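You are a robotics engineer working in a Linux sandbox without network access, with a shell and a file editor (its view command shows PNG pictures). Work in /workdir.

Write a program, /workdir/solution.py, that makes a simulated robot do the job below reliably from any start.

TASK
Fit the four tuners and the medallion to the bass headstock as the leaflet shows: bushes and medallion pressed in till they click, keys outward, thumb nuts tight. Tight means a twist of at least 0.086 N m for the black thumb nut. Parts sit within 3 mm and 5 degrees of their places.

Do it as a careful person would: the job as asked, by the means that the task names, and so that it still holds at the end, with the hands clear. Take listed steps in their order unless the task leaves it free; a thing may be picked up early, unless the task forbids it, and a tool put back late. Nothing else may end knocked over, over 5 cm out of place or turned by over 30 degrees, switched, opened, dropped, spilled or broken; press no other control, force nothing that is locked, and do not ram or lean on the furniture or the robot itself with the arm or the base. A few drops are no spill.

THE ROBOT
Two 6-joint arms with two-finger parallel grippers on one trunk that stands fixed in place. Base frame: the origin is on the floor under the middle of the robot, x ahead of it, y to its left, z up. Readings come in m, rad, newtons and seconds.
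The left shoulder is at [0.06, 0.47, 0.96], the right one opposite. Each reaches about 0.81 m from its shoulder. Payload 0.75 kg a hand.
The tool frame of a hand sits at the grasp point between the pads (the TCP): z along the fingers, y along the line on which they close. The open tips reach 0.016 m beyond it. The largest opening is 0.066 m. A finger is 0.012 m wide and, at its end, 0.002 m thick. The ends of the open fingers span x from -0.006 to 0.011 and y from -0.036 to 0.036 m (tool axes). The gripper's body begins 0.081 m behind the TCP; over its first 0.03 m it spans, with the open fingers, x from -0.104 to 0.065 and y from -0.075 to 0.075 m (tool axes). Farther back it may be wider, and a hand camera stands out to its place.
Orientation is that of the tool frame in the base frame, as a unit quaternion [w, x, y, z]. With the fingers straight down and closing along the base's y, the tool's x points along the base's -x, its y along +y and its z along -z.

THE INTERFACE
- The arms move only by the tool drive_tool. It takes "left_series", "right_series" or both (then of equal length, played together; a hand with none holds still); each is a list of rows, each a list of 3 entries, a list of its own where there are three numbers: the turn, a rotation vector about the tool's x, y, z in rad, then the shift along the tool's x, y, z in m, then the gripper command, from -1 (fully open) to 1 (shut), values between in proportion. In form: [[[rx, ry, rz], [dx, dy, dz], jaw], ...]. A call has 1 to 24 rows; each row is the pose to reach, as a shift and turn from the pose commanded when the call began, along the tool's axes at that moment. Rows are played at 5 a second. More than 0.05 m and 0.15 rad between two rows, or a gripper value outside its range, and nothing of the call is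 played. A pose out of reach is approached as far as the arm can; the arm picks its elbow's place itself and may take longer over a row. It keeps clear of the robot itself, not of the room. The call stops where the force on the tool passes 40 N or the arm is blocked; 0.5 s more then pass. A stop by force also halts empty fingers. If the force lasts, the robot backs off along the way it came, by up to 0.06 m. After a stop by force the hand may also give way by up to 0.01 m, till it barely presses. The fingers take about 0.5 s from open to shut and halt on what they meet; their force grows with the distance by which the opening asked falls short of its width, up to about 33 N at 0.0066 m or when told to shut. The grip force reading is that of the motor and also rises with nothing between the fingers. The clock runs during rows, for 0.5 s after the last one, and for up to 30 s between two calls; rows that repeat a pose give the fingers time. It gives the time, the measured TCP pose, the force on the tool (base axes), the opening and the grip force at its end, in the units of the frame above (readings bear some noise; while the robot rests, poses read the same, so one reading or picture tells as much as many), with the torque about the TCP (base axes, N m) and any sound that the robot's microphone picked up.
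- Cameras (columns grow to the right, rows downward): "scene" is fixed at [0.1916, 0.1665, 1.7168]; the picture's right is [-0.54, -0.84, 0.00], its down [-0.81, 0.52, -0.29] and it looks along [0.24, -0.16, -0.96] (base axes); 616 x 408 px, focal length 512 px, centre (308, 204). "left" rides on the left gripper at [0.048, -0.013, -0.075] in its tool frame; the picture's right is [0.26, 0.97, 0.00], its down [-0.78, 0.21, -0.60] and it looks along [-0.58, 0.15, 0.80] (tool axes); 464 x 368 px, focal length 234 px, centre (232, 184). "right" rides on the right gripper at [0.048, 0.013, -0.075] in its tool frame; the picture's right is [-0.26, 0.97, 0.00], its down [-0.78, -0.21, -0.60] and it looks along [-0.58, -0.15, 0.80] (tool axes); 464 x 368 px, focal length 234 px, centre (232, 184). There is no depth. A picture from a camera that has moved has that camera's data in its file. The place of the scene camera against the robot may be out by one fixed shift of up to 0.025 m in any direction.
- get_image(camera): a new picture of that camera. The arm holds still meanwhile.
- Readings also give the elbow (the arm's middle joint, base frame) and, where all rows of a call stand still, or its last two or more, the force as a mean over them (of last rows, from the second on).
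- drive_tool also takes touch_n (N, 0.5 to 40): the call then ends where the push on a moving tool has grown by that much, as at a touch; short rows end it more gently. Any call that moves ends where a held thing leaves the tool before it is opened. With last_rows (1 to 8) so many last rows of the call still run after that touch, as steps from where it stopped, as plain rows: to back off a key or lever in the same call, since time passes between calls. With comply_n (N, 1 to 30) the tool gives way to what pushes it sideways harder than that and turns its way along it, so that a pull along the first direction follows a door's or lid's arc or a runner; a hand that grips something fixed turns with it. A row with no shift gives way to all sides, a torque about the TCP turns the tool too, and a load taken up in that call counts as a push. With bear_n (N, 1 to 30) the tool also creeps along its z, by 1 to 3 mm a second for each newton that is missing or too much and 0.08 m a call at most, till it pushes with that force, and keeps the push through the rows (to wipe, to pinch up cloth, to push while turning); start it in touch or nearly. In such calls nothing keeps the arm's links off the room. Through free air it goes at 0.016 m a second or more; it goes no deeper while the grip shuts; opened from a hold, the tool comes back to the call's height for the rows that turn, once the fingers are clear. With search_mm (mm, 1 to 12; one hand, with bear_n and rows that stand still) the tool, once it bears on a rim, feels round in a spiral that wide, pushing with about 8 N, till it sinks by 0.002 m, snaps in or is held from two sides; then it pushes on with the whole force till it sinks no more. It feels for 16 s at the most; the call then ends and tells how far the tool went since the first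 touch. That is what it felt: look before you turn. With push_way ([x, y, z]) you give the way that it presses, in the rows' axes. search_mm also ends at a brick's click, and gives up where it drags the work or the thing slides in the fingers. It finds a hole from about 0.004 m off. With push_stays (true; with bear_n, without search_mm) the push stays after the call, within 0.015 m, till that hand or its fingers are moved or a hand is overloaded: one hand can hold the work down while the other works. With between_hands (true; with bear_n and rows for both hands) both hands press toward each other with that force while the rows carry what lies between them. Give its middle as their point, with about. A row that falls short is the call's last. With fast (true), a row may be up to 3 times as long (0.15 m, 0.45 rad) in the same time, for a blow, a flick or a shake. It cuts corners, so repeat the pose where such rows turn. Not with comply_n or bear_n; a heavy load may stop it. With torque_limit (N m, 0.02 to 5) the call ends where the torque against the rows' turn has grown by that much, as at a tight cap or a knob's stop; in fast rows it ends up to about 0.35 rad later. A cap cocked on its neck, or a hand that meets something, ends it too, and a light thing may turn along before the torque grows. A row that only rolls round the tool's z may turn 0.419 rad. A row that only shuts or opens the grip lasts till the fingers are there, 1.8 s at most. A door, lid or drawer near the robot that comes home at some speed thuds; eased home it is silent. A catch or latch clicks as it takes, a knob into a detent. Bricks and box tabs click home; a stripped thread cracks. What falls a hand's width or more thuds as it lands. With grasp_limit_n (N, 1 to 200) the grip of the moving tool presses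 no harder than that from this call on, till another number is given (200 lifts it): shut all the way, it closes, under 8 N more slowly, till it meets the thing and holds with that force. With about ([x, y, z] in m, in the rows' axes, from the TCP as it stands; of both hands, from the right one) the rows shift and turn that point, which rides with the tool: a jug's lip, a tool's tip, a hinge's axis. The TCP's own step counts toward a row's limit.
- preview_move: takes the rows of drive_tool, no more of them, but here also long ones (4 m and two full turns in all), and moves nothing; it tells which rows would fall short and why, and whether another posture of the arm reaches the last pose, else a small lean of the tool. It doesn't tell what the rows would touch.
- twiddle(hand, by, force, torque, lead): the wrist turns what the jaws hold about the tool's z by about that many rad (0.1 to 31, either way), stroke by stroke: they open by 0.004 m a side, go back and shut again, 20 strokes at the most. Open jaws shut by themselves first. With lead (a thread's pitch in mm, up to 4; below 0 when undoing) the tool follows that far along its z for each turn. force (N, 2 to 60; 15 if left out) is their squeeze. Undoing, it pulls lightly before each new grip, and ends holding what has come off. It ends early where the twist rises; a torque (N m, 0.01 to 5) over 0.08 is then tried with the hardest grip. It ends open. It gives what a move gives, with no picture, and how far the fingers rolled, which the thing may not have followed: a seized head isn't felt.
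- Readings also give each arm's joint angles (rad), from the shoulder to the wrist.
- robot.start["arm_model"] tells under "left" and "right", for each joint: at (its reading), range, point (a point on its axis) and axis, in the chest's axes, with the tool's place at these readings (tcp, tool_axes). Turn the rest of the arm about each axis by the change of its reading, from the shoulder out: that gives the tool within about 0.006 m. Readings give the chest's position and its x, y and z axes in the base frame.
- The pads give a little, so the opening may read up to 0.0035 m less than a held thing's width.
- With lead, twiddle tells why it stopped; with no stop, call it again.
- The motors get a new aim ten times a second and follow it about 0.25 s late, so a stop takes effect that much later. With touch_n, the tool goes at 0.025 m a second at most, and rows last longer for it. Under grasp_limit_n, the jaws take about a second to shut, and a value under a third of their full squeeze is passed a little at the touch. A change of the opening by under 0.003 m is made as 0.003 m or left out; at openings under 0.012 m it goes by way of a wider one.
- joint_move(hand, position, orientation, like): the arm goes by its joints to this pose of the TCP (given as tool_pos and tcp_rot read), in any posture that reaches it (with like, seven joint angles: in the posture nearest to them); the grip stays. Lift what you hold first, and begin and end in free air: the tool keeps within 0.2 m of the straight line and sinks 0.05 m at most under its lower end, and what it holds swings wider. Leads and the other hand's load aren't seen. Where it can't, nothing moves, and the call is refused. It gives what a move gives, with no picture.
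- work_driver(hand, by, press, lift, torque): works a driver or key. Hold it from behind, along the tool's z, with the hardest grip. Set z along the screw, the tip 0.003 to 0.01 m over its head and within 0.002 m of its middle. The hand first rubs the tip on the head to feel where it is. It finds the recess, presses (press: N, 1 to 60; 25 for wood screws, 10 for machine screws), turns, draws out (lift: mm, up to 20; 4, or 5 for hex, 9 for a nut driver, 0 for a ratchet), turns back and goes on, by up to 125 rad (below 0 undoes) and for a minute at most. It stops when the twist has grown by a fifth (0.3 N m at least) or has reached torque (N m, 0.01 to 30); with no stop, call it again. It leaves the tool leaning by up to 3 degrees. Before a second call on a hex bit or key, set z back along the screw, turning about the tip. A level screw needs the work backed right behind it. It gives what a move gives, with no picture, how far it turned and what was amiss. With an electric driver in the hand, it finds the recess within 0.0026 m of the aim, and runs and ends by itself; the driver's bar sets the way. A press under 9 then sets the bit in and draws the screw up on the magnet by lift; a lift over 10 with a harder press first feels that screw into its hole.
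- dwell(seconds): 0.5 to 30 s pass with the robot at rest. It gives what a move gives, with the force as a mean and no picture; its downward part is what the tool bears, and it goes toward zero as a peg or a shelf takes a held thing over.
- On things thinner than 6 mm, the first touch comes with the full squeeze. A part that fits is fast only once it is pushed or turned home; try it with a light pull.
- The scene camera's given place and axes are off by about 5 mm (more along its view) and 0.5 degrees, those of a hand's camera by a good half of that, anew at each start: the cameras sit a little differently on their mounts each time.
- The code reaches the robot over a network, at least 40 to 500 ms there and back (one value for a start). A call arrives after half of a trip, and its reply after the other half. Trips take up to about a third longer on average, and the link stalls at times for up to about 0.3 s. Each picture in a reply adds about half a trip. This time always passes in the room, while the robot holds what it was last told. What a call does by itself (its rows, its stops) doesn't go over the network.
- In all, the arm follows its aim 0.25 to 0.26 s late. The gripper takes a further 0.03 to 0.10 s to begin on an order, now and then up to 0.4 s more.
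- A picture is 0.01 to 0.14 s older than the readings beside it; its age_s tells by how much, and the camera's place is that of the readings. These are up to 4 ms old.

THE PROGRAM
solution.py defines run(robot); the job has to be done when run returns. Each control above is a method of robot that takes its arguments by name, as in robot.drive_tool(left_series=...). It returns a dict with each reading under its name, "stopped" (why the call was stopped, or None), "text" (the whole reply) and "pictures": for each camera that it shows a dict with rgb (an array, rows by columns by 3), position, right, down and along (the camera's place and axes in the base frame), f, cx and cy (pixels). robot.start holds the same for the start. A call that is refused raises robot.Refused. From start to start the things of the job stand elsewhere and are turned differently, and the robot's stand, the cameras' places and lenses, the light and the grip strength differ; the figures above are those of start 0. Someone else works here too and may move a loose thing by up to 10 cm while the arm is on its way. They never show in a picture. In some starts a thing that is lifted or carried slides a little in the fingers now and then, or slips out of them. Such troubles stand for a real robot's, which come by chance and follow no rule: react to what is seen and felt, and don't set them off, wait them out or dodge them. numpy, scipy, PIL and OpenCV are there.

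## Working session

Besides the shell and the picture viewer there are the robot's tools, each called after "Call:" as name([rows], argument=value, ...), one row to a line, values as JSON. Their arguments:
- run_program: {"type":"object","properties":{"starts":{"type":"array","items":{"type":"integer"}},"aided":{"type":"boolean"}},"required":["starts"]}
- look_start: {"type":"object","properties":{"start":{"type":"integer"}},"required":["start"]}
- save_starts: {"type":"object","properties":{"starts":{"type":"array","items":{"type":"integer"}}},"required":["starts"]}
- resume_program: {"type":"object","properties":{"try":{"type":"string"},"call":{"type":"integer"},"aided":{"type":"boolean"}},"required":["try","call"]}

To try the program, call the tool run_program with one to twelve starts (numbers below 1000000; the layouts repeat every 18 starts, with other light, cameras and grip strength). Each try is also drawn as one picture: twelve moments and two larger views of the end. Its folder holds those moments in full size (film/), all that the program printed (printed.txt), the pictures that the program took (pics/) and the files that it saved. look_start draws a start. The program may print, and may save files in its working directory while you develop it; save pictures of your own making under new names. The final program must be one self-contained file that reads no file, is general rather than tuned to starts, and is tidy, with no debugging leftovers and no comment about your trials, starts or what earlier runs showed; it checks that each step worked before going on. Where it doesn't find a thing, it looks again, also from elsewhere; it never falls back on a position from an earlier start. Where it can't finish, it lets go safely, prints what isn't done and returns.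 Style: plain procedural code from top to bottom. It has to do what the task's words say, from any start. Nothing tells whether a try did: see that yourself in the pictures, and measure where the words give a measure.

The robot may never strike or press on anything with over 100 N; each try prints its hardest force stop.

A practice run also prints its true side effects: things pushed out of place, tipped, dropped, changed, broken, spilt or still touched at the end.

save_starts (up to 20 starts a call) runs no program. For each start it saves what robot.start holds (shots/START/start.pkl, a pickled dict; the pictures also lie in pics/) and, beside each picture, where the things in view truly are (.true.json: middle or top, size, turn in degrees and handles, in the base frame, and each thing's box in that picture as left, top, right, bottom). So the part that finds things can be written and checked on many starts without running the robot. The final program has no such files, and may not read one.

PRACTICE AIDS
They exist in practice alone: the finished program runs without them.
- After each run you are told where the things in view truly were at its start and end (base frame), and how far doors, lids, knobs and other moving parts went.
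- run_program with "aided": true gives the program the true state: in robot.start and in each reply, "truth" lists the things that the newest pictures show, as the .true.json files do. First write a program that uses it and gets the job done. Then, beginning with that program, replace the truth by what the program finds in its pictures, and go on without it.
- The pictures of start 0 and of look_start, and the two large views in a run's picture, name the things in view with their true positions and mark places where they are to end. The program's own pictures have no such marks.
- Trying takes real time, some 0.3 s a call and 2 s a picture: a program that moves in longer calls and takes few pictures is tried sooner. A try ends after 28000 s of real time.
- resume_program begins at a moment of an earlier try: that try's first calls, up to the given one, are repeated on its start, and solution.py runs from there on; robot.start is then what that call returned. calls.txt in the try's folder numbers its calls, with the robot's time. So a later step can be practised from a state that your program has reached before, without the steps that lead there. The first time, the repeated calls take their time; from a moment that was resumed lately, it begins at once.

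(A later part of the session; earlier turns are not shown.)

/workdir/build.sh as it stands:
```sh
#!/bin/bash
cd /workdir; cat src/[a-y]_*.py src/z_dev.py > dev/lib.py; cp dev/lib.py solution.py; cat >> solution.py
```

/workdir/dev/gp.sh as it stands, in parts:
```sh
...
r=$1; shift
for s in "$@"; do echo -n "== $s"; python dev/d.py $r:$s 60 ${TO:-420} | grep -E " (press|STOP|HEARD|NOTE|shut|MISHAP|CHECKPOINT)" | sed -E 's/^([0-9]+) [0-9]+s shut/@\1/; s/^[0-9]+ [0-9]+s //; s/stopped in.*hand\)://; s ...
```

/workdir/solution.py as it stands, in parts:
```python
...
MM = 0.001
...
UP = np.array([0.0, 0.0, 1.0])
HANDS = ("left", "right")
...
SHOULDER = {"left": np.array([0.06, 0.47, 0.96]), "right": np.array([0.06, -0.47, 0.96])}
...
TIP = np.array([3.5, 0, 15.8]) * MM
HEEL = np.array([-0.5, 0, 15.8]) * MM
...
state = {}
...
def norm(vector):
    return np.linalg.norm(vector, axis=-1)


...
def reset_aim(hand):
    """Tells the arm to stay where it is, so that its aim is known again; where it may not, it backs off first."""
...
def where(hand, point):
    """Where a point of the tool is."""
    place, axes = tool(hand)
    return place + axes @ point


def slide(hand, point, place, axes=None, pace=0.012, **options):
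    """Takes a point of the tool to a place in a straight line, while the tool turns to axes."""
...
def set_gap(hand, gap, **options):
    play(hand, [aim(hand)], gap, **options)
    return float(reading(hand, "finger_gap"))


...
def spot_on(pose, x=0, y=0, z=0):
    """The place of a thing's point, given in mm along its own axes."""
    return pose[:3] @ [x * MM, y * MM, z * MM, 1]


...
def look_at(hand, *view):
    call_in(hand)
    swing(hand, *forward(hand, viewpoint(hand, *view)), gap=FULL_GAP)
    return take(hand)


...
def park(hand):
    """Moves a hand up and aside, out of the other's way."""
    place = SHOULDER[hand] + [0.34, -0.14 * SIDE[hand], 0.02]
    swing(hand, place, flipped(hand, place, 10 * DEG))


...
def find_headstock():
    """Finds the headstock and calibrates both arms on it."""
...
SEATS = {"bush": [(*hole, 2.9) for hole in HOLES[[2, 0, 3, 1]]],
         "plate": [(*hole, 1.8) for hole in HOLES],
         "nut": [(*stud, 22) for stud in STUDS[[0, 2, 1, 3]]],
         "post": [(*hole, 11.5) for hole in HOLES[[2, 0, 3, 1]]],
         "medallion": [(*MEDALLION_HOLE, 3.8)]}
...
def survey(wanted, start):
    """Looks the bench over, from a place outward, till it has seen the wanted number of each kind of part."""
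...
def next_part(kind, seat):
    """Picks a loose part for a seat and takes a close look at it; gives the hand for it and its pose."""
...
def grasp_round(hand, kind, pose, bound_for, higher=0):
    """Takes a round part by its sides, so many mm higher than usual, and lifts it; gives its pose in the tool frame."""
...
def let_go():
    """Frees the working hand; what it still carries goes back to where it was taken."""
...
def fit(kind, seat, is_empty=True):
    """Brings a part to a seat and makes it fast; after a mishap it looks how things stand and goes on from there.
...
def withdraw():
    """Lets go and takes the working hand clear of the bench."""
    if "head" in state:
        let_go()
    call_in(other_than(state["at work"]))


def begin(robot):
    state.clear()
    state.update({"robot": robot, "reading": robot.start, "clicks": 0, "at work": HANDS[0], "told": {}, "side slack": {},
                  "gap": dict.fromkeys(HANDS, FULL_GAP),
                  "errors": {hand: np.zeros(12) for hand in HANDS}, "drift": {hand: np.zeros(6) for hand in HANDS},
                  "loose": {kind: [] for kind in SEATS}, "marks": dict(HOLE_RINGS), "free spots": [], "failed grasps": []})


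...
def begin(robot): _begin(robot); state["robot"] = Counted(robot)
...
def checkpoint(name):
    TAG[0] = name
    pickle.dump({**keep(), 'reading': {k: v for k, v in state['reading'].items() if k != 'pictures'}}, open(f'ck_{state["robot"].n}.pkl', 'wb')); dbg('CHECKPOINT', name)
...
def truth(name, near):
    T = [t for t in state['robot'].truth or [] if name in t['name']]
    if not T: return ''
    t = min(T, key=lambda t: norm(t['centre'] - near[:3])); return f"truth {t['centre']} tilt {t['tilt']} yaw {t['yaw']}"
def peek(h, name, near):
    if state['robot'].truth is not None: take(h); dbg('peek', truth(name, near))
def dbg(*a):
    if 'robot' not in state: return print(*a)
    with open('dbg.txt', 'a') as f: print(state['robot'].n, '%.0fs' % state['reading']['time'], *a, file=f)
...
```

```bash
cd /workdir && cat > dev/x_p2.py <<'E'

_grasp_plate = grasp_plate
RNG = [None]; DROPS = [0]
def grasp_plate(hand, pose, grip):
    held = _grasp_plate(hand, pose, grip)
    if DROPS[0] < 4 and RNG[0].random() < 0.45 and norm(spot_on(pose - state['head'])[:2]) > 0.06:
        DROPS[0] += 1
        if norm(spot_on(np.linalg.inv(state["head"]) @ pose)[:2]) < 0.13: slide(hand, HEEL, where(hand, HEEL) + pose[:3, 0] * 0.025)
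        h = RNG[0].uniform(20, 55); slide(hand, HEEL, where(hand, HEEL) + UP * h * MM); p = where(hand, HEEL)
        set_gap(hand, 0.02); set_gap(hand, 0.03); dbg('NOTE DROPPED', round(h)); peek(hand, 'plate', p)
        raise RuntimeError('dropped')
    return held

def _run(robot):
    begin(robot)
    for hand in HANDS: reset_aim(hand)
    for hand in HANDS: park(hand)
    find_headstock()
    rng = RNG[0] = np.random.default_rng(int(abs(state['head'][0, 3]) * 1e7))
    survey({'bush': 4, 'post': 4, 'medallion': 1}, SHOULDER['right'])
    try:
        for seat in SEATS['plate']: checkpoint('plate'); fit('plate', seat)
    except RuntimeError as e: dbg('GAVE UP', e)
    let_go()
    for kind in ['post'] * 3 + ['bush'] * 2 + ['medallion']:
        try:
            checkpoint(kind)
            hand, pose = next_part(kind, SEATS[kind][0])
            grasp_round(hand, kind, pose, spot_on(state['head'], *SEATS[kind][0]))
            h = where(hand, TIP)[2] - state['taken at'][0][2]; d = rng.uniform(0, 0.5) * h
            slide(hand, TIP, where(hand, TIP) - UP * d, pace=0.008)
            set_gap(hand, 0.034); set_gap(hand, 0.04); state.pop('taken at')
            look_at(hand, spot_on(pose), 0.2); dbg('LANDED', kind, round((h - d) / MM), spot_on(pose).round(3), truth(kind, spot_on(pose)))
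        except RuntimeError as e: dbg('MISHAP', e)
    withdraw()
E
./build.sh < dev/x_p2.py && python -c "compile(open('solution.py').read(),'s','exec')" && echo ok
```

```text
ok
```

Call:
run_program(starts=[150,145,146,151,152,153,154,149], aided=true)

```text
start 150: the program ran to its end; ended at 884 s after 603 calls; force stops 0; side effects: bt bush1 on the floor; picture: runs/078_start150/film.png
truly, at the start (base frame, m): tuner plate middle [0.462, 0.142, 0.746], turned -95.0 degrees; geared string post middle [0.441, -0.069, 0.769], turned -90.0 degrees; tuner plate middle [0.449, 0.309, 0.746], turned -96.0 degrees; geared string post middle [0.441, -0.123, 0.769], turned -90.0 degrees; tuner plate middle [0.578, 0.178, 0.746], turned -77.0 degrees; geared string post middle [0.441, -0.177, 0.769], turned -90.0 degrees; tuner plate middle [0.561, 0.315, 0.746], turned -62.0 degrees; geared string post middle [0.441, -0.231, 0.769], turned -90.0 degrees; brass bush middle [0.352, 0.163, 0.757], turned -88.0 degrees; black thumb nut middle [0.361, -0.07, 0.766], turned -90.0 degrees; brass bush middle [0.362, 0.129, 0.757], turned -84.0 degrees; black thumb nut middle [0.361, -0.12, 0.766], turned -90.0 degrees; brass bush middle [0.361, 0.08, 0.757], turned -90.0 degrees; black thumb nut middle [0.361, -0.17, 0.766], turned -90.0 degrees; brass bush middle [0.361, 0.03, 0.757], turned -90.0 degrees; black thumb nut middle [0.361, -0.22, 0.766], turned -90.0 degrees
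truly, at the end (base frame, m): tuner plate middle [0.577, 0.018, 0.79], turned 89.0 degrees; geared string post middle [0.441, -0.069, 0.769], turned -92.0 degrees; tuner plate middle [0.578, 0.087, 0.79], turned 90.0 degrees; geared string post middle [0.441, -0.123, 0.769], turned -90.0 degrees; tuner plate middle [0.488, 0.039, 0.79], turned -90.0 degrees; geared string post middle [0.441, -0.177, 0.769], turned -90.0 degrees; tuner plate middle [0.488, 0.109, 0.79], turned -90.0 degrees; geared string post middle [0.441, -0.231, 0.769], turned -90.0 degrees; brass bush middle [0.351, 0.163, 0.757], turned -89.0 degrees; black thumb nut middle [0.361, -0.07, 0.766], turned -90.0 degrees; black thumb nut middle [0.361, -0.12, 0.766], turned -90.0 degrees; brass bush middle [0.361, 0.08, 0.757], turned -90.0 degrees; black thumb nut middle [0.361, -0.17, 0.766], turned -90.0 degrees; brass bush middle [0.361, 0.03, 0.757], turned -90.0 degrees; black thumb nut middle [0.361, -0.22, 0.766], turned -90.0 degrees; round blue medallion middle [0.361, -0.021, 0.76], turned -87.0 degrees
Trouble with a plate: the plate has been moved
Trouble with a plate: dropped
Trouble with a plate: dropped
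Trouble with a plate: dropped
Trouble with a plate: dropped

start 145: the program ran to its end; ended at 813 s after 502 calls; force stops 0; side effects: none; picture: runs/078_start145/film.png
truly, at the start (base frame, m): tuner plate middle [0.461, 0.142, 0.746], turned -88.0 degrees; geared string post middle [0.441, -0.069, 0.769], turned -90.0 degrees; tuner plate middle [0.433, 0.295, 0.746], turned -68.0 degrees; geared string post middle [0.441, -0.123, 0.769], turned -90.0 degrees; tuner plate middle [0.568, 0.176, 0.746], turned -80.0 degrees; geared string post middle [0.441, -0.177, 0.769], turned -90.0 degrees; tuner plate middle [0.571, 0.329, 0.746], turned -76.0 degrees; geared string post middle [0.441, -0.231, 0.769], turned -90.0 degrees; brass bush middle [0.361, 0.18, 0.757], turned -91.0 degrees; black thumb nut middle [0.361, -0.07, 0.766], turned -90.0 degrees; brass bush middle [0.361, 0.13, 0.757], turned -90.0 degrees; black thumb nut middle [0.361, -0.12, 0.766], turned -90.0 degrees; brass bush middle [0.35, 0.097, 0.757], turned -88.0 degrees; black thumb nut middle [0.361, -0.17, 0.766], turned -90.0 degrees; brass bush middle [0.361, 0.03, 0.757], turned -90.0 degrees; black thumb nut middle [0.361, -0.22, 0.766], turned -90.0 degrees
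truly, at the end (base frame, m): tuner plate middle [0.577, 0.018, 0.79], turned 89.0 degrees; geared string post middle [0.44, -0.069, 0.769], turned -90.0 degrees; tuner plate middle [0.578, 0.088, 0.79], turned 90.0 degrees; geared string post middle [0.44, -0.122, 0.769], turned -89.0 degrees; tuner plate middle [0.487, 0.039, 0.79], turned -90.0 degrees; geared string post middle [0.441, -0.177, 0.769], turned -90.0 degrees; tuner plate middle [0.489, 0.109, 0.79], turned -91.0 degrees; geared string post middle [0.441, -0.231, 0.769], turned -90.0 degrees; brass bush middle [0.452, 0.215, 0.747], turned -45.0 degrees; black thumb nut middle [0.361, -0.07, 0.766], turned -90.0 degrees; brass bush middle [0.313, 0.128, 0.749], turned -141.0 degrees; black thumb nut middle [0.361, -0.12, 0.766], turned -90.0 degrees; brass bush middle [0.35, 0.097, 0.757], turned -88.0 degrees; black thumb nut middle [0.361, -0.17, 0.766], turned -90.0 degrees; brass bush middle [0.361, 0.03, 0.757], turned -90.0 degrees; black thumb nut middle [0.361, -0.22, 0.766], turned -90.0 degrees
Trouble with a plate: dropped
Trouble with a plate: dropped

start 146: the program ran to its end; ended at 1088 s after 654 calls; force stops 0; side effects: none; picture: runs/078_start146/film.png
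truly, at the start (base frame, m): tuner plate middle [0.46, 0.117, 0.746], turned -120.0 degrees; geared string post middle [0.441, -0.069, 0.769], turned -90.0 degrees; tuner plate middle [0.452, 0.282, 0.746], turned -59.0 degrees; geared string post middle [0.441, -0.123, 0.769], turned -90.0 degrees; tuner plate middle [0.574, 0.204, 0.746], turned -88.0 degrees; geared string post middle [0.441, -0.177, 0.769], turned -90.0 degrees; tuner plate middle [0.614, 0.335, 0.746], turned -62.0 degrees; geared string post middle [0.441, -0.231, 0.769], turned -90.0 degrees; brass bush middle [0.361, 0.18, 0.757], turned -90.0 degrees; black thumb nut middle [0.361, -0.07, 0.766], turned -90.0 degrees; brass bush middle [0.354, 0.115, 0.757], turned -93.0 degrees; black thumb nut middle [0.361, -0.12, 0.766], turned -90.0 degrees; brass bush middle [0.361, 0.08, 0.757], turned -90.0 degrees; black thumb nut middle [0.361, -0.17, 0.766], turned -90.0 degrees; brass bush middle [0.361, 0.03, 0.757], turned -90.0 degrees; black thumb nut middle [0.361, -0.22, 0.766], turned -90.0 degrees
truly, at the end (base frame, m): geared string post middle [0.44, -0.068, 0.769], turned -79.0 degrees; tuner plate middle [0.488, 0.039, 0.79], turned -90.0 degrees; geared string post middle [0.441, -0.177, 0.769], turned -90.0 degrees; tuner plate middle [0.489, 0.108, 0.79], turned -91.0 degrees; geared string post middle [0.441, -0.231, 0.769], turned -90.0 degrees; brass bush middle [0.361, 0.18, 0.757], turned -90.0 degrees; black thumb nut middle [0.361, -0.07, 0.766], turned -90.0 degrees; brass bush middle [0.355, 0.114, 0.757], turned -95.0 degrees; black thumb nut middle [0.361, -0.12, 0.766], turned -90.0 degrees; brass bush middle [0.361, 0.08, 0.757], turned -90.0 degrees; black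 thumb nut middle [0.361, -0.17, 0.766], turned -90.0 degrees; brass bush middle [0.361, 0.03, 0.757], turned -90.0 degrees; black thumb nut middle [0.361, -0.22, 0.766], turned -90.0 degrees; round blue medallion middle [0.331, -0.034, 0.75], turned -31.0 degrees; red jumper middle [0.461, 0.484, 0.748], turned -78.0 degrees; black wound coil middle [0.527, 0.478, 0.746], turned -94.0 degrees
Trouble with a plate: dropped
Trouble with a plate: stopped in row 5 (left hand): the held thing left the tool; the commanded pose is now the measured one
Trouble with a plate: dropped
Trouble with a plate: the plate has been moved
Trouble with a plate: stopped in row 6 (left hand): the held thing left the tool; the commanded pose is now the measured one
Trouble with a plate: dropped
Trouble with a plate: dropped

start 151: the program ran to its end; ended at 886 s after 508 calls; force stops 0; side effects: none; picture: runs/078_start151/film.png
truly, at the start (base frame, m): tuner plate middle [0.465, 0.181, 0.746], turned -120.0 degrees; geared string post middle [0.441, -0.069, 0.769], turned -90.0 degrees; tuner plate middle [0.447, 0.325, 0.746], turned -121.0 degrees; geared string post middle [0.441, -0.123, 0.769], turned -90.0 degrees; tuner plate middle [0.573, 0.219, 0.746], turned -92.0 degrees; geared string post middle [0.441, -0.177, 0.769], turned -90.0 degrees; tuner plate middle [0.607, 0.351, 0.746], turned -84.0 degrees; geared string post middle [0.441, -0.231, 0.769], turned -90.0 degrees; brass bush middle [0.352, 0.193, 0.757], turned -78.0 degrees; black thumb nut middle [0.361, -0.07, 0.766], turned -90.0 degrees; brass bush middle [0.368, 0.143, 0.757], turned -92.0 degrees; black thumb nut middle [0.361, -0.12, 0.766], turned -90.0 degrees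; brass bush middle [0.361, 0.08, 0.757], turned -90.0 degrees; black thumb nut middle [0.361, -0.17, 0.766], turned -90.0 degrees; brass bush middle [0.361, 0.03, 0.757], turned -90.0 degrees; black thumb nut middle [0.361, -0.22, 0.766], turned -90.0 degrees
truly, at the end (base frame, m): tuner plate middle [0.578, 0.017, 0.79], turned 89.0 degrees; geared string post middle [0.441, -0.069, 0.769], turned -90.0 degrees; tuner plate middle [0.578, 0.087, 0.79], turned 90.0 degrees; geared string post middle [0.44, -0.122, 0.769], turned -78.0 degrees; tuner plate middle [0.488, 0.039, 0.79], turned -90.0 degrees; geared string post middle [0.441, -0.177, 0.769], turned -90.0 degrees; tuner plate middle [0.488, 0.109, 0.79], turned -90.0 degrees; geared string post middle [0.441, -0.231, 0.769], turned -90.0 degrees; brass bush middle [0.31, 0.245, 0.747], turned -68.0 degrees; black thumb nut middle [0.361, -0.07, 0.766], turned -90.0 degrees; brass bush middle [0.372, 0.157, 0.757], turned -141.0 degrees; black thumb nut middle [0.361, -0.12, 0.766], turned -90.0 degrees; brass bush middle [0.361, 0.08, 0.757], turned -90.0 degrees; black thumb nut middle [0.361, -0.17, 0.766], turned -90.0 degrees; brass bush middle [0.361, 0.03, 0.757], turned -90.0 degrees; black thumb nut middle [0.361, -0.22, 0.766], turned -90.0 degrees
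Trouble with a plate: dropped
Trouble with a plate: dropped
Trouble with a plate: dropped
Trouble with a plate: dropped

start 152: the program ran to its end; ended at 641 s after 465 calls; force stops 1, the hardest at 40 N; side effects: none; picture: runs/078_start152/film.png
truly, at the start (base frame, m): tuner plate middle [0.454, 0.121, 0.746], turned -86.0 degrees; geared string post middle [0.441, -0.069, 0.769], turned -90.0 degrees; tuner plate middle [0.47, 0.325, 0.746], turned -85.0 degrees; geared string post middle [0.441, -0.123, 0.769], turned -90.0 degrees; tuner plate middle [0.569, 0.184, 0.746], turned -78.0 degrees; geared string post middle [0.441, -0.177, 0.769], turned -90.0 degrees; tuner plate middle [0.58, 0.338, 0.746], turned -94.0 degrees; geared string post middle [0.441, -0.231, 0.769], turned -90.0 degrees; brass bush middle [0.361, 0.18, 0.757], turned -90.0 degrees; black thumb nut middle [0.361, -0.07, 0.766], turned -90.0 degrees; brass bush middle [0.36, 0.115, 0.757], turned -75.0 degrees; black thumb nut middle [0.361, -0.12, 0.766], turned -90.0 degrees; brass bush middle [0.361, 0.08, 0.757], turned -90.0 degrees; black thumb nut middle [0.361, -0.17, 0.766], turned -90.0 degrees; brass bush middle [0.355, 0.015, 0.757], turned -95.0 degrees; black thumb nut middle [0.361, -0.22, 0.766], turned -90.0 degrees
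truly, at the end (base frame, m): tuner plate middle [0.577, 0.018, 0.79], turned 89.0 degrees; geared string post middle [0.441, -0.069, 0.769], turned 171.0 degrees; tuner plate middle [0.578, 0.087, 0.79], turned 90.0 degrees; geared string post middle [0.442, -0.135, 0.778], turned -150.0 degrees; tuner plate middle [0.488, 0.039, 0.79], turned -90.0 degrees; geared string post middle [0.441, -0.177, 0.769], turned -90.0 degrees; tuner plate middle [0.488, 0.109, 0.79], turned -91.0 degrees; geared string post middle [0.441, -0.231, 0.769], turned -90.0 degrees; brass bush middle [0.438, 0.295, 0.749], turned 46.0 degrees; black thumb nut middle [0.361, -0.07, 0.766], turned -90.0 degrees; brass bush middle [0.35, 0.1, 0.759], turned 147.0 degrees; black thumb nut middle [0.361, -0.12, 0.766], turned -90.0 degrees; brass bush middle [0.361, 0.079, 0.757], turned -91.0 degrees; black thumb nut middle [0.361, -0.17, 0.766], turned -90.0 degrees; brass bush middle [0.355, 0.015, 0.757], turned -95.0 degrees; black thumb nut middle [0.361, -0.22, 0.766], turned -90.0 degrees
Trouble with a plate: dropped

start 153: the program ran to its end; ended at 842 s after 497 calls; force stops 0; side effects: none; picture: runs/078_start153/film.png
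truly, at the start (base frame, m): tuner plate middle [0.446, 0.147, 0.746], turned -73.0 degrees; geared string post middle [0.441, -0.069, 0.769], turned -90.0 degrees; tuner plate middle [0.445, 0.299, 0.746], turned -90.0 degrees; geared string post middle [0.441, -0.123, 0.769], turned -90.0 degrees; tuner plate middle [0.558, 0.193, 0.746], turned -93.0 degrees; geared string post middle [0.441, -0.177, 0.769], turned -90.0 degrees; tuner plate middle [0.581, 0.335, 0.746], turned -101.0 degrees; geared string post middle [0.441, -0.231, 0.769], turned -90.0 degrees; brass bush middle [0.361, 0.18, 0.757], turned -90.0 degrees; black thumb nut middle [0.361, -0.07, 0.766], turned -90.0 degrees; brass bush middle [0.361, 0.13, 0.757], turned -90.0 degrees; black thumb nut middle [0.361, -0.12, 0.766], turned -90.0 degrees; brass bush middle [0.361, 0.08, 0.757], turned -90.0 degrees; black thumb nut middle [0.361, -0.17, 0.766], turned -90.0 degrees; brass bush middle [0.361, 0.03, 0.757], turned -90.0 degrees; black thumb nut middle [0.361, -0.22, 0.766], turned -90.0 degrees
truly, at the end (base frame, m): tuner plate middle [0.578, 0.088, 0.79], turned 90.0 degrees; geared string post middle [0.442, -0.177, 0.769], turned -90.0 degrees; tuner plate middle [0.488, 0.109, 0.79], turned -90.0 degrees; geared string post middle [0.441, -0.231, 0.769], turned -90.0 degrees; brass bush middle [0.362, 0.181, 0.757], turned -90.0 degrees; black thumb nut middle [0.361, -0.07, 0.766], turned -90.0 degrees; brass bush middle [0.405, 0.105, 0.747], turned 68.0 degrees; black thumb nut middle [0.361, -0.12, 0.766], turned -90.0 degrees; brass bush middle [0.361, 0.08, 0.757], turned -90.0 degrees; black thumb nut middle [0.361, -0.17, 0.766], turned -90.0 degrees; brass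 bush middle [0.361, 0.03, 0.757], turned -90.0 degrees; black thumb nut middle [0.361, -0.22, 0.766], turned -90.0 degrees; round blue medallion middle [0.361, -0.02, 0.757], turned -87.0 degrees
Trouble with a plate: dropped

start 154: the program ran to its end; ended at 898 s after 559 calls; force stops 0; side effects: none; picture: runs/078_start154/film.png
truly, at the start (base frame, m): tuner plate middle [0.452, 0.125, 0.746], turned -86.0 degrees; geared string post middle [0.441, -0.069, 0.769], turned -90.0 degrees; tuner plate middle [0.443, 0.311, 0.746], turned -107.0 degrees; geared string post middle [0.441, -0.123, 0.769], turned -90.0 degrees; tuner plate middle [0.557, 0.202, 0.746], turned -80.0 degrees; geared string post middle [0.441, -0.177, 0.769], turned -90.0 degrees; tuner plate middle [0.583, 0.346, 0.746], turned -77.0 degrees; geared string post middle [0.441, -0.231, 0.769], turned -90.0 degrees; brass bush middle [0.361, 0.18, 0.757], turned -90.0 degrees; black thumb nut middle [0.361, -0.07, 0.766], turned -90.0 degrees; brass bush middle [0.361, 0.129, 0.757], turned -86.0 degrees; black thumb nut middle [0.361, -0.12, 0.766], turned -90.0 degrees; brass bush middle [0.361, 0.08, 0.757], turned -90.0 degrees; black thumb nut middle [0.361, -0.17, 0.766], turned -90.0 degrees; brass bush middle [0.354, 0.045, 0.757], turned -94.0 degrees; black thumb nut middle [0.361, -0.22, 0.766], turned -90.0 degrees
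truly, at the end (base frame, m): 
Trouble with a plate: dropped
Trouble with a plate: dropped
Trouble with a plate: dropped
Trouble with a plate: dropped

start 149: the program ran to its end; ended at 923 s after 559 calls; force stops 0; side effects: none; picture: runs/078_start149/film.png
truly, at the start (base frame, m): tuner plate middle [0.449, 0.16, 0.746], turned -105.0 degrees; geared string post middle [0.441, -0.069, 0.769], turned -90.0 degrees; tuner plate middle [0.372, 0.328, 0.746], turned -75.0 degrees; geared string post middle [0.441, -0.123, 0.769], turned -90.0 degrees; tuner plate middle [0.568, 0.216, 0.746], turned -83.0 degrees; geared string post middle [0.441, -0.177, 0.769], turned -90.0 degrees; tuner plate middle [0.503, 0.332, 0.746], turned -78.0 degrees; geared string post middle [0.441, -0.231, 0.769], turned -90.0 degrees; brass bush middle [0.361, 0.18, 0.757], turned -90.0 degrees; black thumb nut middle [0.361, -0.07, 0.766], turned -90.0 degrees; brass bush middle [0.361, 0.13, 0.757], turned -90.0 degrees; black thumb nut middle [0.361, -0.12, 0.766], turned -90.0 degrees; brass bush middle [0.361, 0.08, 0.757], turned -90.0 degrees; black thumb nut middle [0.361, -0.17, 0.766], turned -90.0 degrees; brass bush middle [0.361, 0.03, 0.757], turned -90.0 degrees; black thumb nut middle [0.361, -0.22, 0.766], turned -90.0 degrees
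truly, at the end (base frame, m): tuner plate middle [0.489, 0.109, 0.79], turned -91.0 degrees; geared string post middle [0.441, -0.069, 0.769], turned -97.0 degrees; geared string post middle [0.441, -0.122, 0.769], turned -149.0 degrees; tuner plate middle [0.487, 0.039, 0.79], turned -90.0 degrees; geared string post middle [0.441, -0.177, 0.769], turned -90.0 degrees; geared string post middle [0.441, -0.231, 0.769], turned -90.0 degrees; brass bush middle [0.362, 0.18, 0.757], turned -92.0 degrees; black thumb nut middle [0.361, -0.07, 0.766], turned -90.0 degrees; brass bush middle [0.44, 0.184, 0.749], turned 94.0 degrees; black thumb nut middle [0.361, -0.12, 0.766], turned -90.0 degrees; brass bush middle [0.361, 0.08, 0.757], turned -90.0 degrees; black thumb nut middle [0.361, -0.17, 0.766], turned -90.0 degrees; brass bush middle [0.361, 0.03, 0.757], turned -90.0 degrees; black thumb nut middle [0.361, -0.22, 0.766], turned -90.0 degrees; round blue medallion middle [0.37, -0.045, 0.756], turned 130.0 degrees; red jumper middle [0.461, 0.484, 0.748], turned -78.0 degrees
Trouble with a plate: dropped
Trouble with a plate: dropped
Trouble with a plate: dropped
Trouble with a plate: dropped
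```

```bash
cd /workdir && export PYTHONPATH=.:$PYTHONPATH && grep -h -E "GAVE|LANDED" runs/078_*/dbg.txt | sed -E 's/^[0-9]+ [0-9]+s //; s/ +/ /g; s/truth//; s/yaw.*//' | sort | cut -c1-100; grep -H -E "STOP.*force|MISHAP" runs/078_*/dbg.txt | grep -v dropped | cut -c10-140; grep -c restage runs/078_*/dbg.txt | tr '\n' ' '
```

```text
LANDED bush 37 [0.36 0.13 0.77] 
LANDED bush 42 [0.36 0.18 0.77]  [0.361, 0.179, 0.757] tilt 0 
LANDED bush 45 [0.36 0.18 0.76]  [0.36, 0.115, 0.757] tilt 0 
LANDED bush 48 [0.36 0.13 0.76]  [0.361, 0.08, 0.757] tilt 0 
LANDED bush 48 [0.36 0.14 0.77]  [0.35, 0.097, 0.757] tilt 0 
LANDED bush 48 [0.36 0.18 0.76]  [0.362, 0.181, 0.757] tilt 0 
LANDED bush 50 [0.36 0.18 0.77]  [0.361, 0.13, 0.757] tilt 0 
LANDED bush 51 [0.36 0.12 0.76]  [0.35, 0.1, 0.759] tilt 90 
LANDED bush 52 [0.37 0.13 0.77]  [0.351, 0.163, 0.757] tilt 0 
LANDED bush 53 [0.36 0.19 0.76]  [0.368, 0.143, 0.757] tilt 0 
LANDED bush 53 [0.37 0.12 0.76]  [0.361, 0.08, 0.757] tilt 0 
LANDED bush 58 [0.37 0.14 0.76]  [0.372, 0.157, 0.757] tilt 0 
LANDED bush 59 [0.36 0.16 0.77]  [0.351, 0.163, 0.757] tilt 0 
LANDED bush 66 [0.37 0.17 0.76]  [0.362, 0.18, 0.757] tilt 0 
LANDED medallion 34 [ 0.36 -0.03 0.76] 
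LANDED medallion 34 [ 0.37 -0.01 0.77]  [0.361, -0.02, 0.757] tilt 0 
LANDED medallion 41 [ 0.36 -0.02 0.76] 
LANDED medallion 42 [ 0.36 -0.02 0.76] 
LANDED medallion 46 [ 0.36 -0.02 0.76] 
LANDED medallion 48 [ 0.36 -0.02 0.76] 
LANDED medallion 57 [ 0.36 -0.02 0.76] 
LANDED medallion 57 [ 0.36 -0.02 0.77] 
LANDED post 37 [ 0.44 -0.12 0.79]  [0.441, -0.123, 0.769] tilt 0 
LANDED post 41 [ 0.44 -0.12 0.79]  [0.448, -0.14, 0.776] tilt 81 
LANDED post 41 [ 0.44 -0.18 0.8 ]  [0.441, -0.177, 0.769] tilt 0 
LANDED post 42 [ 0.44 -0.13 0.8 ]  [0.441, -0.123, 0.769] tilt 0 
LANDED post 44 [ 0.44 -0.07 0.8 ]  [0.441, -0.069, 0.769] tilt 0 
LANDED post 46 [ 0.45 -0.06 0.8 ]  [0.44, -0.069, 0.769] tilt 0 
LANDED post 47 [ 0.44 -0.07 0.79]  [0.442, -0.07, 0.769] tilt 0 
LANDED post 51 [ 0.44 -0.07 0.79]  [0.441, -0.069, 0.769] tilt 0 
LANDED post 51 [ 0.45 -0.07 0.79]  [0.44, -0.068, 0.769] tilt 0 
LANDED post 52 [ 0.44 -0.13 0.79]  [0.441, -0.122, 0.769] tilt 0 
LANDED post 54 [ 0.44 -0.07 0.79]  [0.441, -0.069, 0.769] tilt 0 
LANDED post 55 [ 0.44 -0.12 0.8 ]  [0.485, -0.123, 0.766] tilt 180 
LANDED post 57 [ 0.44 -0.18 0.79]  [0.442, -0.177, 0.769] tilt 0 
LANDED post 61 [ 0.44 -0.13 0.79]  [0.44, -0.122, 0.769] tilt 0 
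LANDED post 61 [ 0.45 -0.13 0.79]  [0.44, -0.122, 0.769] tilt 0 
LANDED post 64 [ 0.45 -0.12 0.8 ]  [0.44, -0.122, 0.769] tilt 0 
LANDED post 67 [ 0.45 -0.17 0.8 ]  [0.441, -0.177, 0.769] tilt 0 
LANDED post 70 [ 0.44 -0.07 0.8 ]  [0.441, -0.069, 0.769] tilt 0 
LANDED post 74 [ 0.44 -0.08 0.79]  [0.441, -0.069, 0.769] tilt 0 
start146/dbg.txt:173 301s MISHAP stopped in row 5 (left hand): the held thing left the tool; the commanded pose is now the measured
start146/dbg.txt:245 425s MISHAP the plate has been moved
start146/dbg.txt:300 522s MISHAP stopped in row 6 (left hand): the held thing left the tool; the commanded pose is now the measured
start146/dbg.txt:588 997s MISHAP the post is not in the fingers
start146/dbg.txt:609 1026s MISHAP the bush is not in the fingers
start146/dbg.txt:631 1055s MISHAP the bush is not in the fingers
start149/dbg.txt:491 832s MISHAP the left hand is not where it was sent
start150/dbg.txt:134 216s MISHAP the plate has been moved
start150/dbg.txt:532 804s MISHAP the left hand is not where it was sent
start151/dbg.txt:441 790s MISHAP the left hand is not where it was sent
start152/dbg.txt:398 566s STOP stopped in row 5 (left hand): the force on the tool passed its limit at 40 N (the readings are from 
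start152/dbg.txt:398 566s MISHAP stopped in row 5 (left hand): the force on the tool passed its limit at 40 N (the readings are fro
runs/078_start145/dbg.txt:1 runs/078_start146/dbg.txt:4 runs/078_start149/dbg.txt:3 runs/078_start150/dbg.txt:2 runs/078_start151/dbg.txt:1 runs/078_start152/dbg.txt:2 runs/078_start153/dbg.txt:2 runs/078_start154/dbg.txt:1 
```

```bash
cd /workdir; ls; ls src dev | head -120; wc -l src/*.py; cat build.sh; cat dev/final.py; cat dev/ev.sh
```

```text
__pycache__
build.sh
dev
pics
runs
shots
solution.py
src
start0
v
dev:
base.py
cal1.py
cal2.py
cal3.py
cal4.py
cal4h.py
cal5.py
cal5h.py
cal6.py
cal7.py
cov.py
d.py
d.sh
dir.txt
e1.py
e10.py
e11.py
e12.py
e13.py
e14.py
e2.py
e3.py
e4.py
e5.py
e6.py
e7.py
e8.py
e9.py
ed.py
ev.sh
fg1.py
fg2.py
final.py
final_067.py
fr1.py
fr2.py
fr3.py
fr4.py
fr5.py
full.py
g.sh
gain.txt
geo.py
gp.sh
hump.py
kin0.py
lay.pkl
lib.py
mont.py
moved.py
mv.py
none.txt
ns.py
nuts.py
o1.py
o2.py
outline.npy
p1.py
p2.py
p3.py
p4.py
pb.py
pd.py
pj.py
pk.py
plot.py
pn.py
pr.py
pr2.py
pr3.py
pr4.py
pu.py
q1.py
q2.pkl
q2.py
q3.py
q4.py
q5.py
q6.py
q7.py
s2.py
s3.py
seen.sh
sg.txt
slips.py
src_068
src_073
src_077
sysid.py
t.py
t1.py
t10.py
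t11.py
t2.py
t3.py
t4.py
t5.py
t6.py
t7.py
t8.py
t9.py
u1.py
u10.py
u11.py
u12.py
u13.py
u14.py
u15.py
u16.py
u17.py
u18.py
u2.py
u3.py
u4.py
u5.py
u6.py
u7.py
u8.py
u9.py
  114 src/a_kin.py
  180 src/b_move.py
  199 src/c_see.py
  137 src/d_cal.py
  197 src/e_survey.py
  325 src/f_skill.py
  120 src/g_bush.py
  166 src/h_plate.py
   80 src/i_nut.py
   55 src/j_post.py
  221 src/k_fall.py
  153 src/m_job.py
   70 src/z_dev.py
 2017 total
#!/bin/bash
cd /workdir; cat src/[a-y]_*.py src/z_dev.py > dev/lib.py; cp dev/lib.py solution.py; cat >> solution.py
import glob,re
s=''.join(open(f).read().strip('\n')+'\n\n\n' for f in sorted(glob.glob('/workdir/src/[a-y]_*.py')))
s=re.sub(r'^ *(dbg|show|peek|checkpoint)\(.*\n|^ *if .*: dbg\(.*\n|^ *(LOG|TAG)\[.*\n','',s,flags=re.M)
s=re.sub(r'\n{4,}','\n\n\n',s).rstrip('\n')+'\n'
open('/workdir/solution.py','w').write(s)
compile(s,'solution.py','exec')
import ast,builtins
t=ast.parse(s); defined=set(dir(builtins))
used={n.id for n in ast.walk(t) if isinstance(n,ast.Name) and isinstance(n.ctx,ast.Load)}
top=set()
for n in t.body:
    if isinstance(n,ast.FunctionDef): top.add(n.name)
    elif isinstance(n,(ast.Import,ast.ImportFrom)): top|={a.asname or a.name for a in n.names}
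    else: top|={m.id for m in ast.walk(n) if isinstance(m,ast.Name) and isinstance(m.ctx,ast.Store)}
for f in t.body:
    if isinstance(f,ast.FunctionDef):
        loc={m.id for m in ast.walk(f) if isinstance(m,ast.Name) and isinstance(m.ctx,ast.Store)}|{m.arg for m in ast.walk(f) if isinstance(m,ast.arg)}|{m.name for m in ast.walk(f) if isinstance(m,(ast.FunctionDef,ast.ExceptHandler))}
        u={m.id for m in ast.walk(f) if isinstance(m,ast.Name) and isinstance(m.ctx,ast.Load)}
        if u-loc-top-defined: print('undefined',f.name,u-loc-top-defined)
        if loc-u-{f.name,'_',None}: print('unused local',f.name,loc-u-{f.name,'_',None})
print('unused',top-used,'lines',s.count('\n'),'long',[i+1 for i,l in enumerate(s.split('\n')) if len(l)>125])
#!/bin/bash
for d in /workdir/runs/$(printf %03d $1)_start*; do echo "== ${d##*start}: $(grep -E "MISHAP|STOP|GONE|GAVE|HEARD|WRONG|NOTE" $d/dbg.txt | grep -v "torque grew" | grep -v "HEARD snap$" | sed -E 's/; the commanded.*//; s/\(the readings.*//; s/stopped in //; s/ hand\)/)/; s/ [0-9]+s / /; s/the force on the tool passed its limit at //; s/the held thing //' | grep -v "MISHAP row" | tr -s ' ' | head -${2:-8} | tr '\n' '|')"; done
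```

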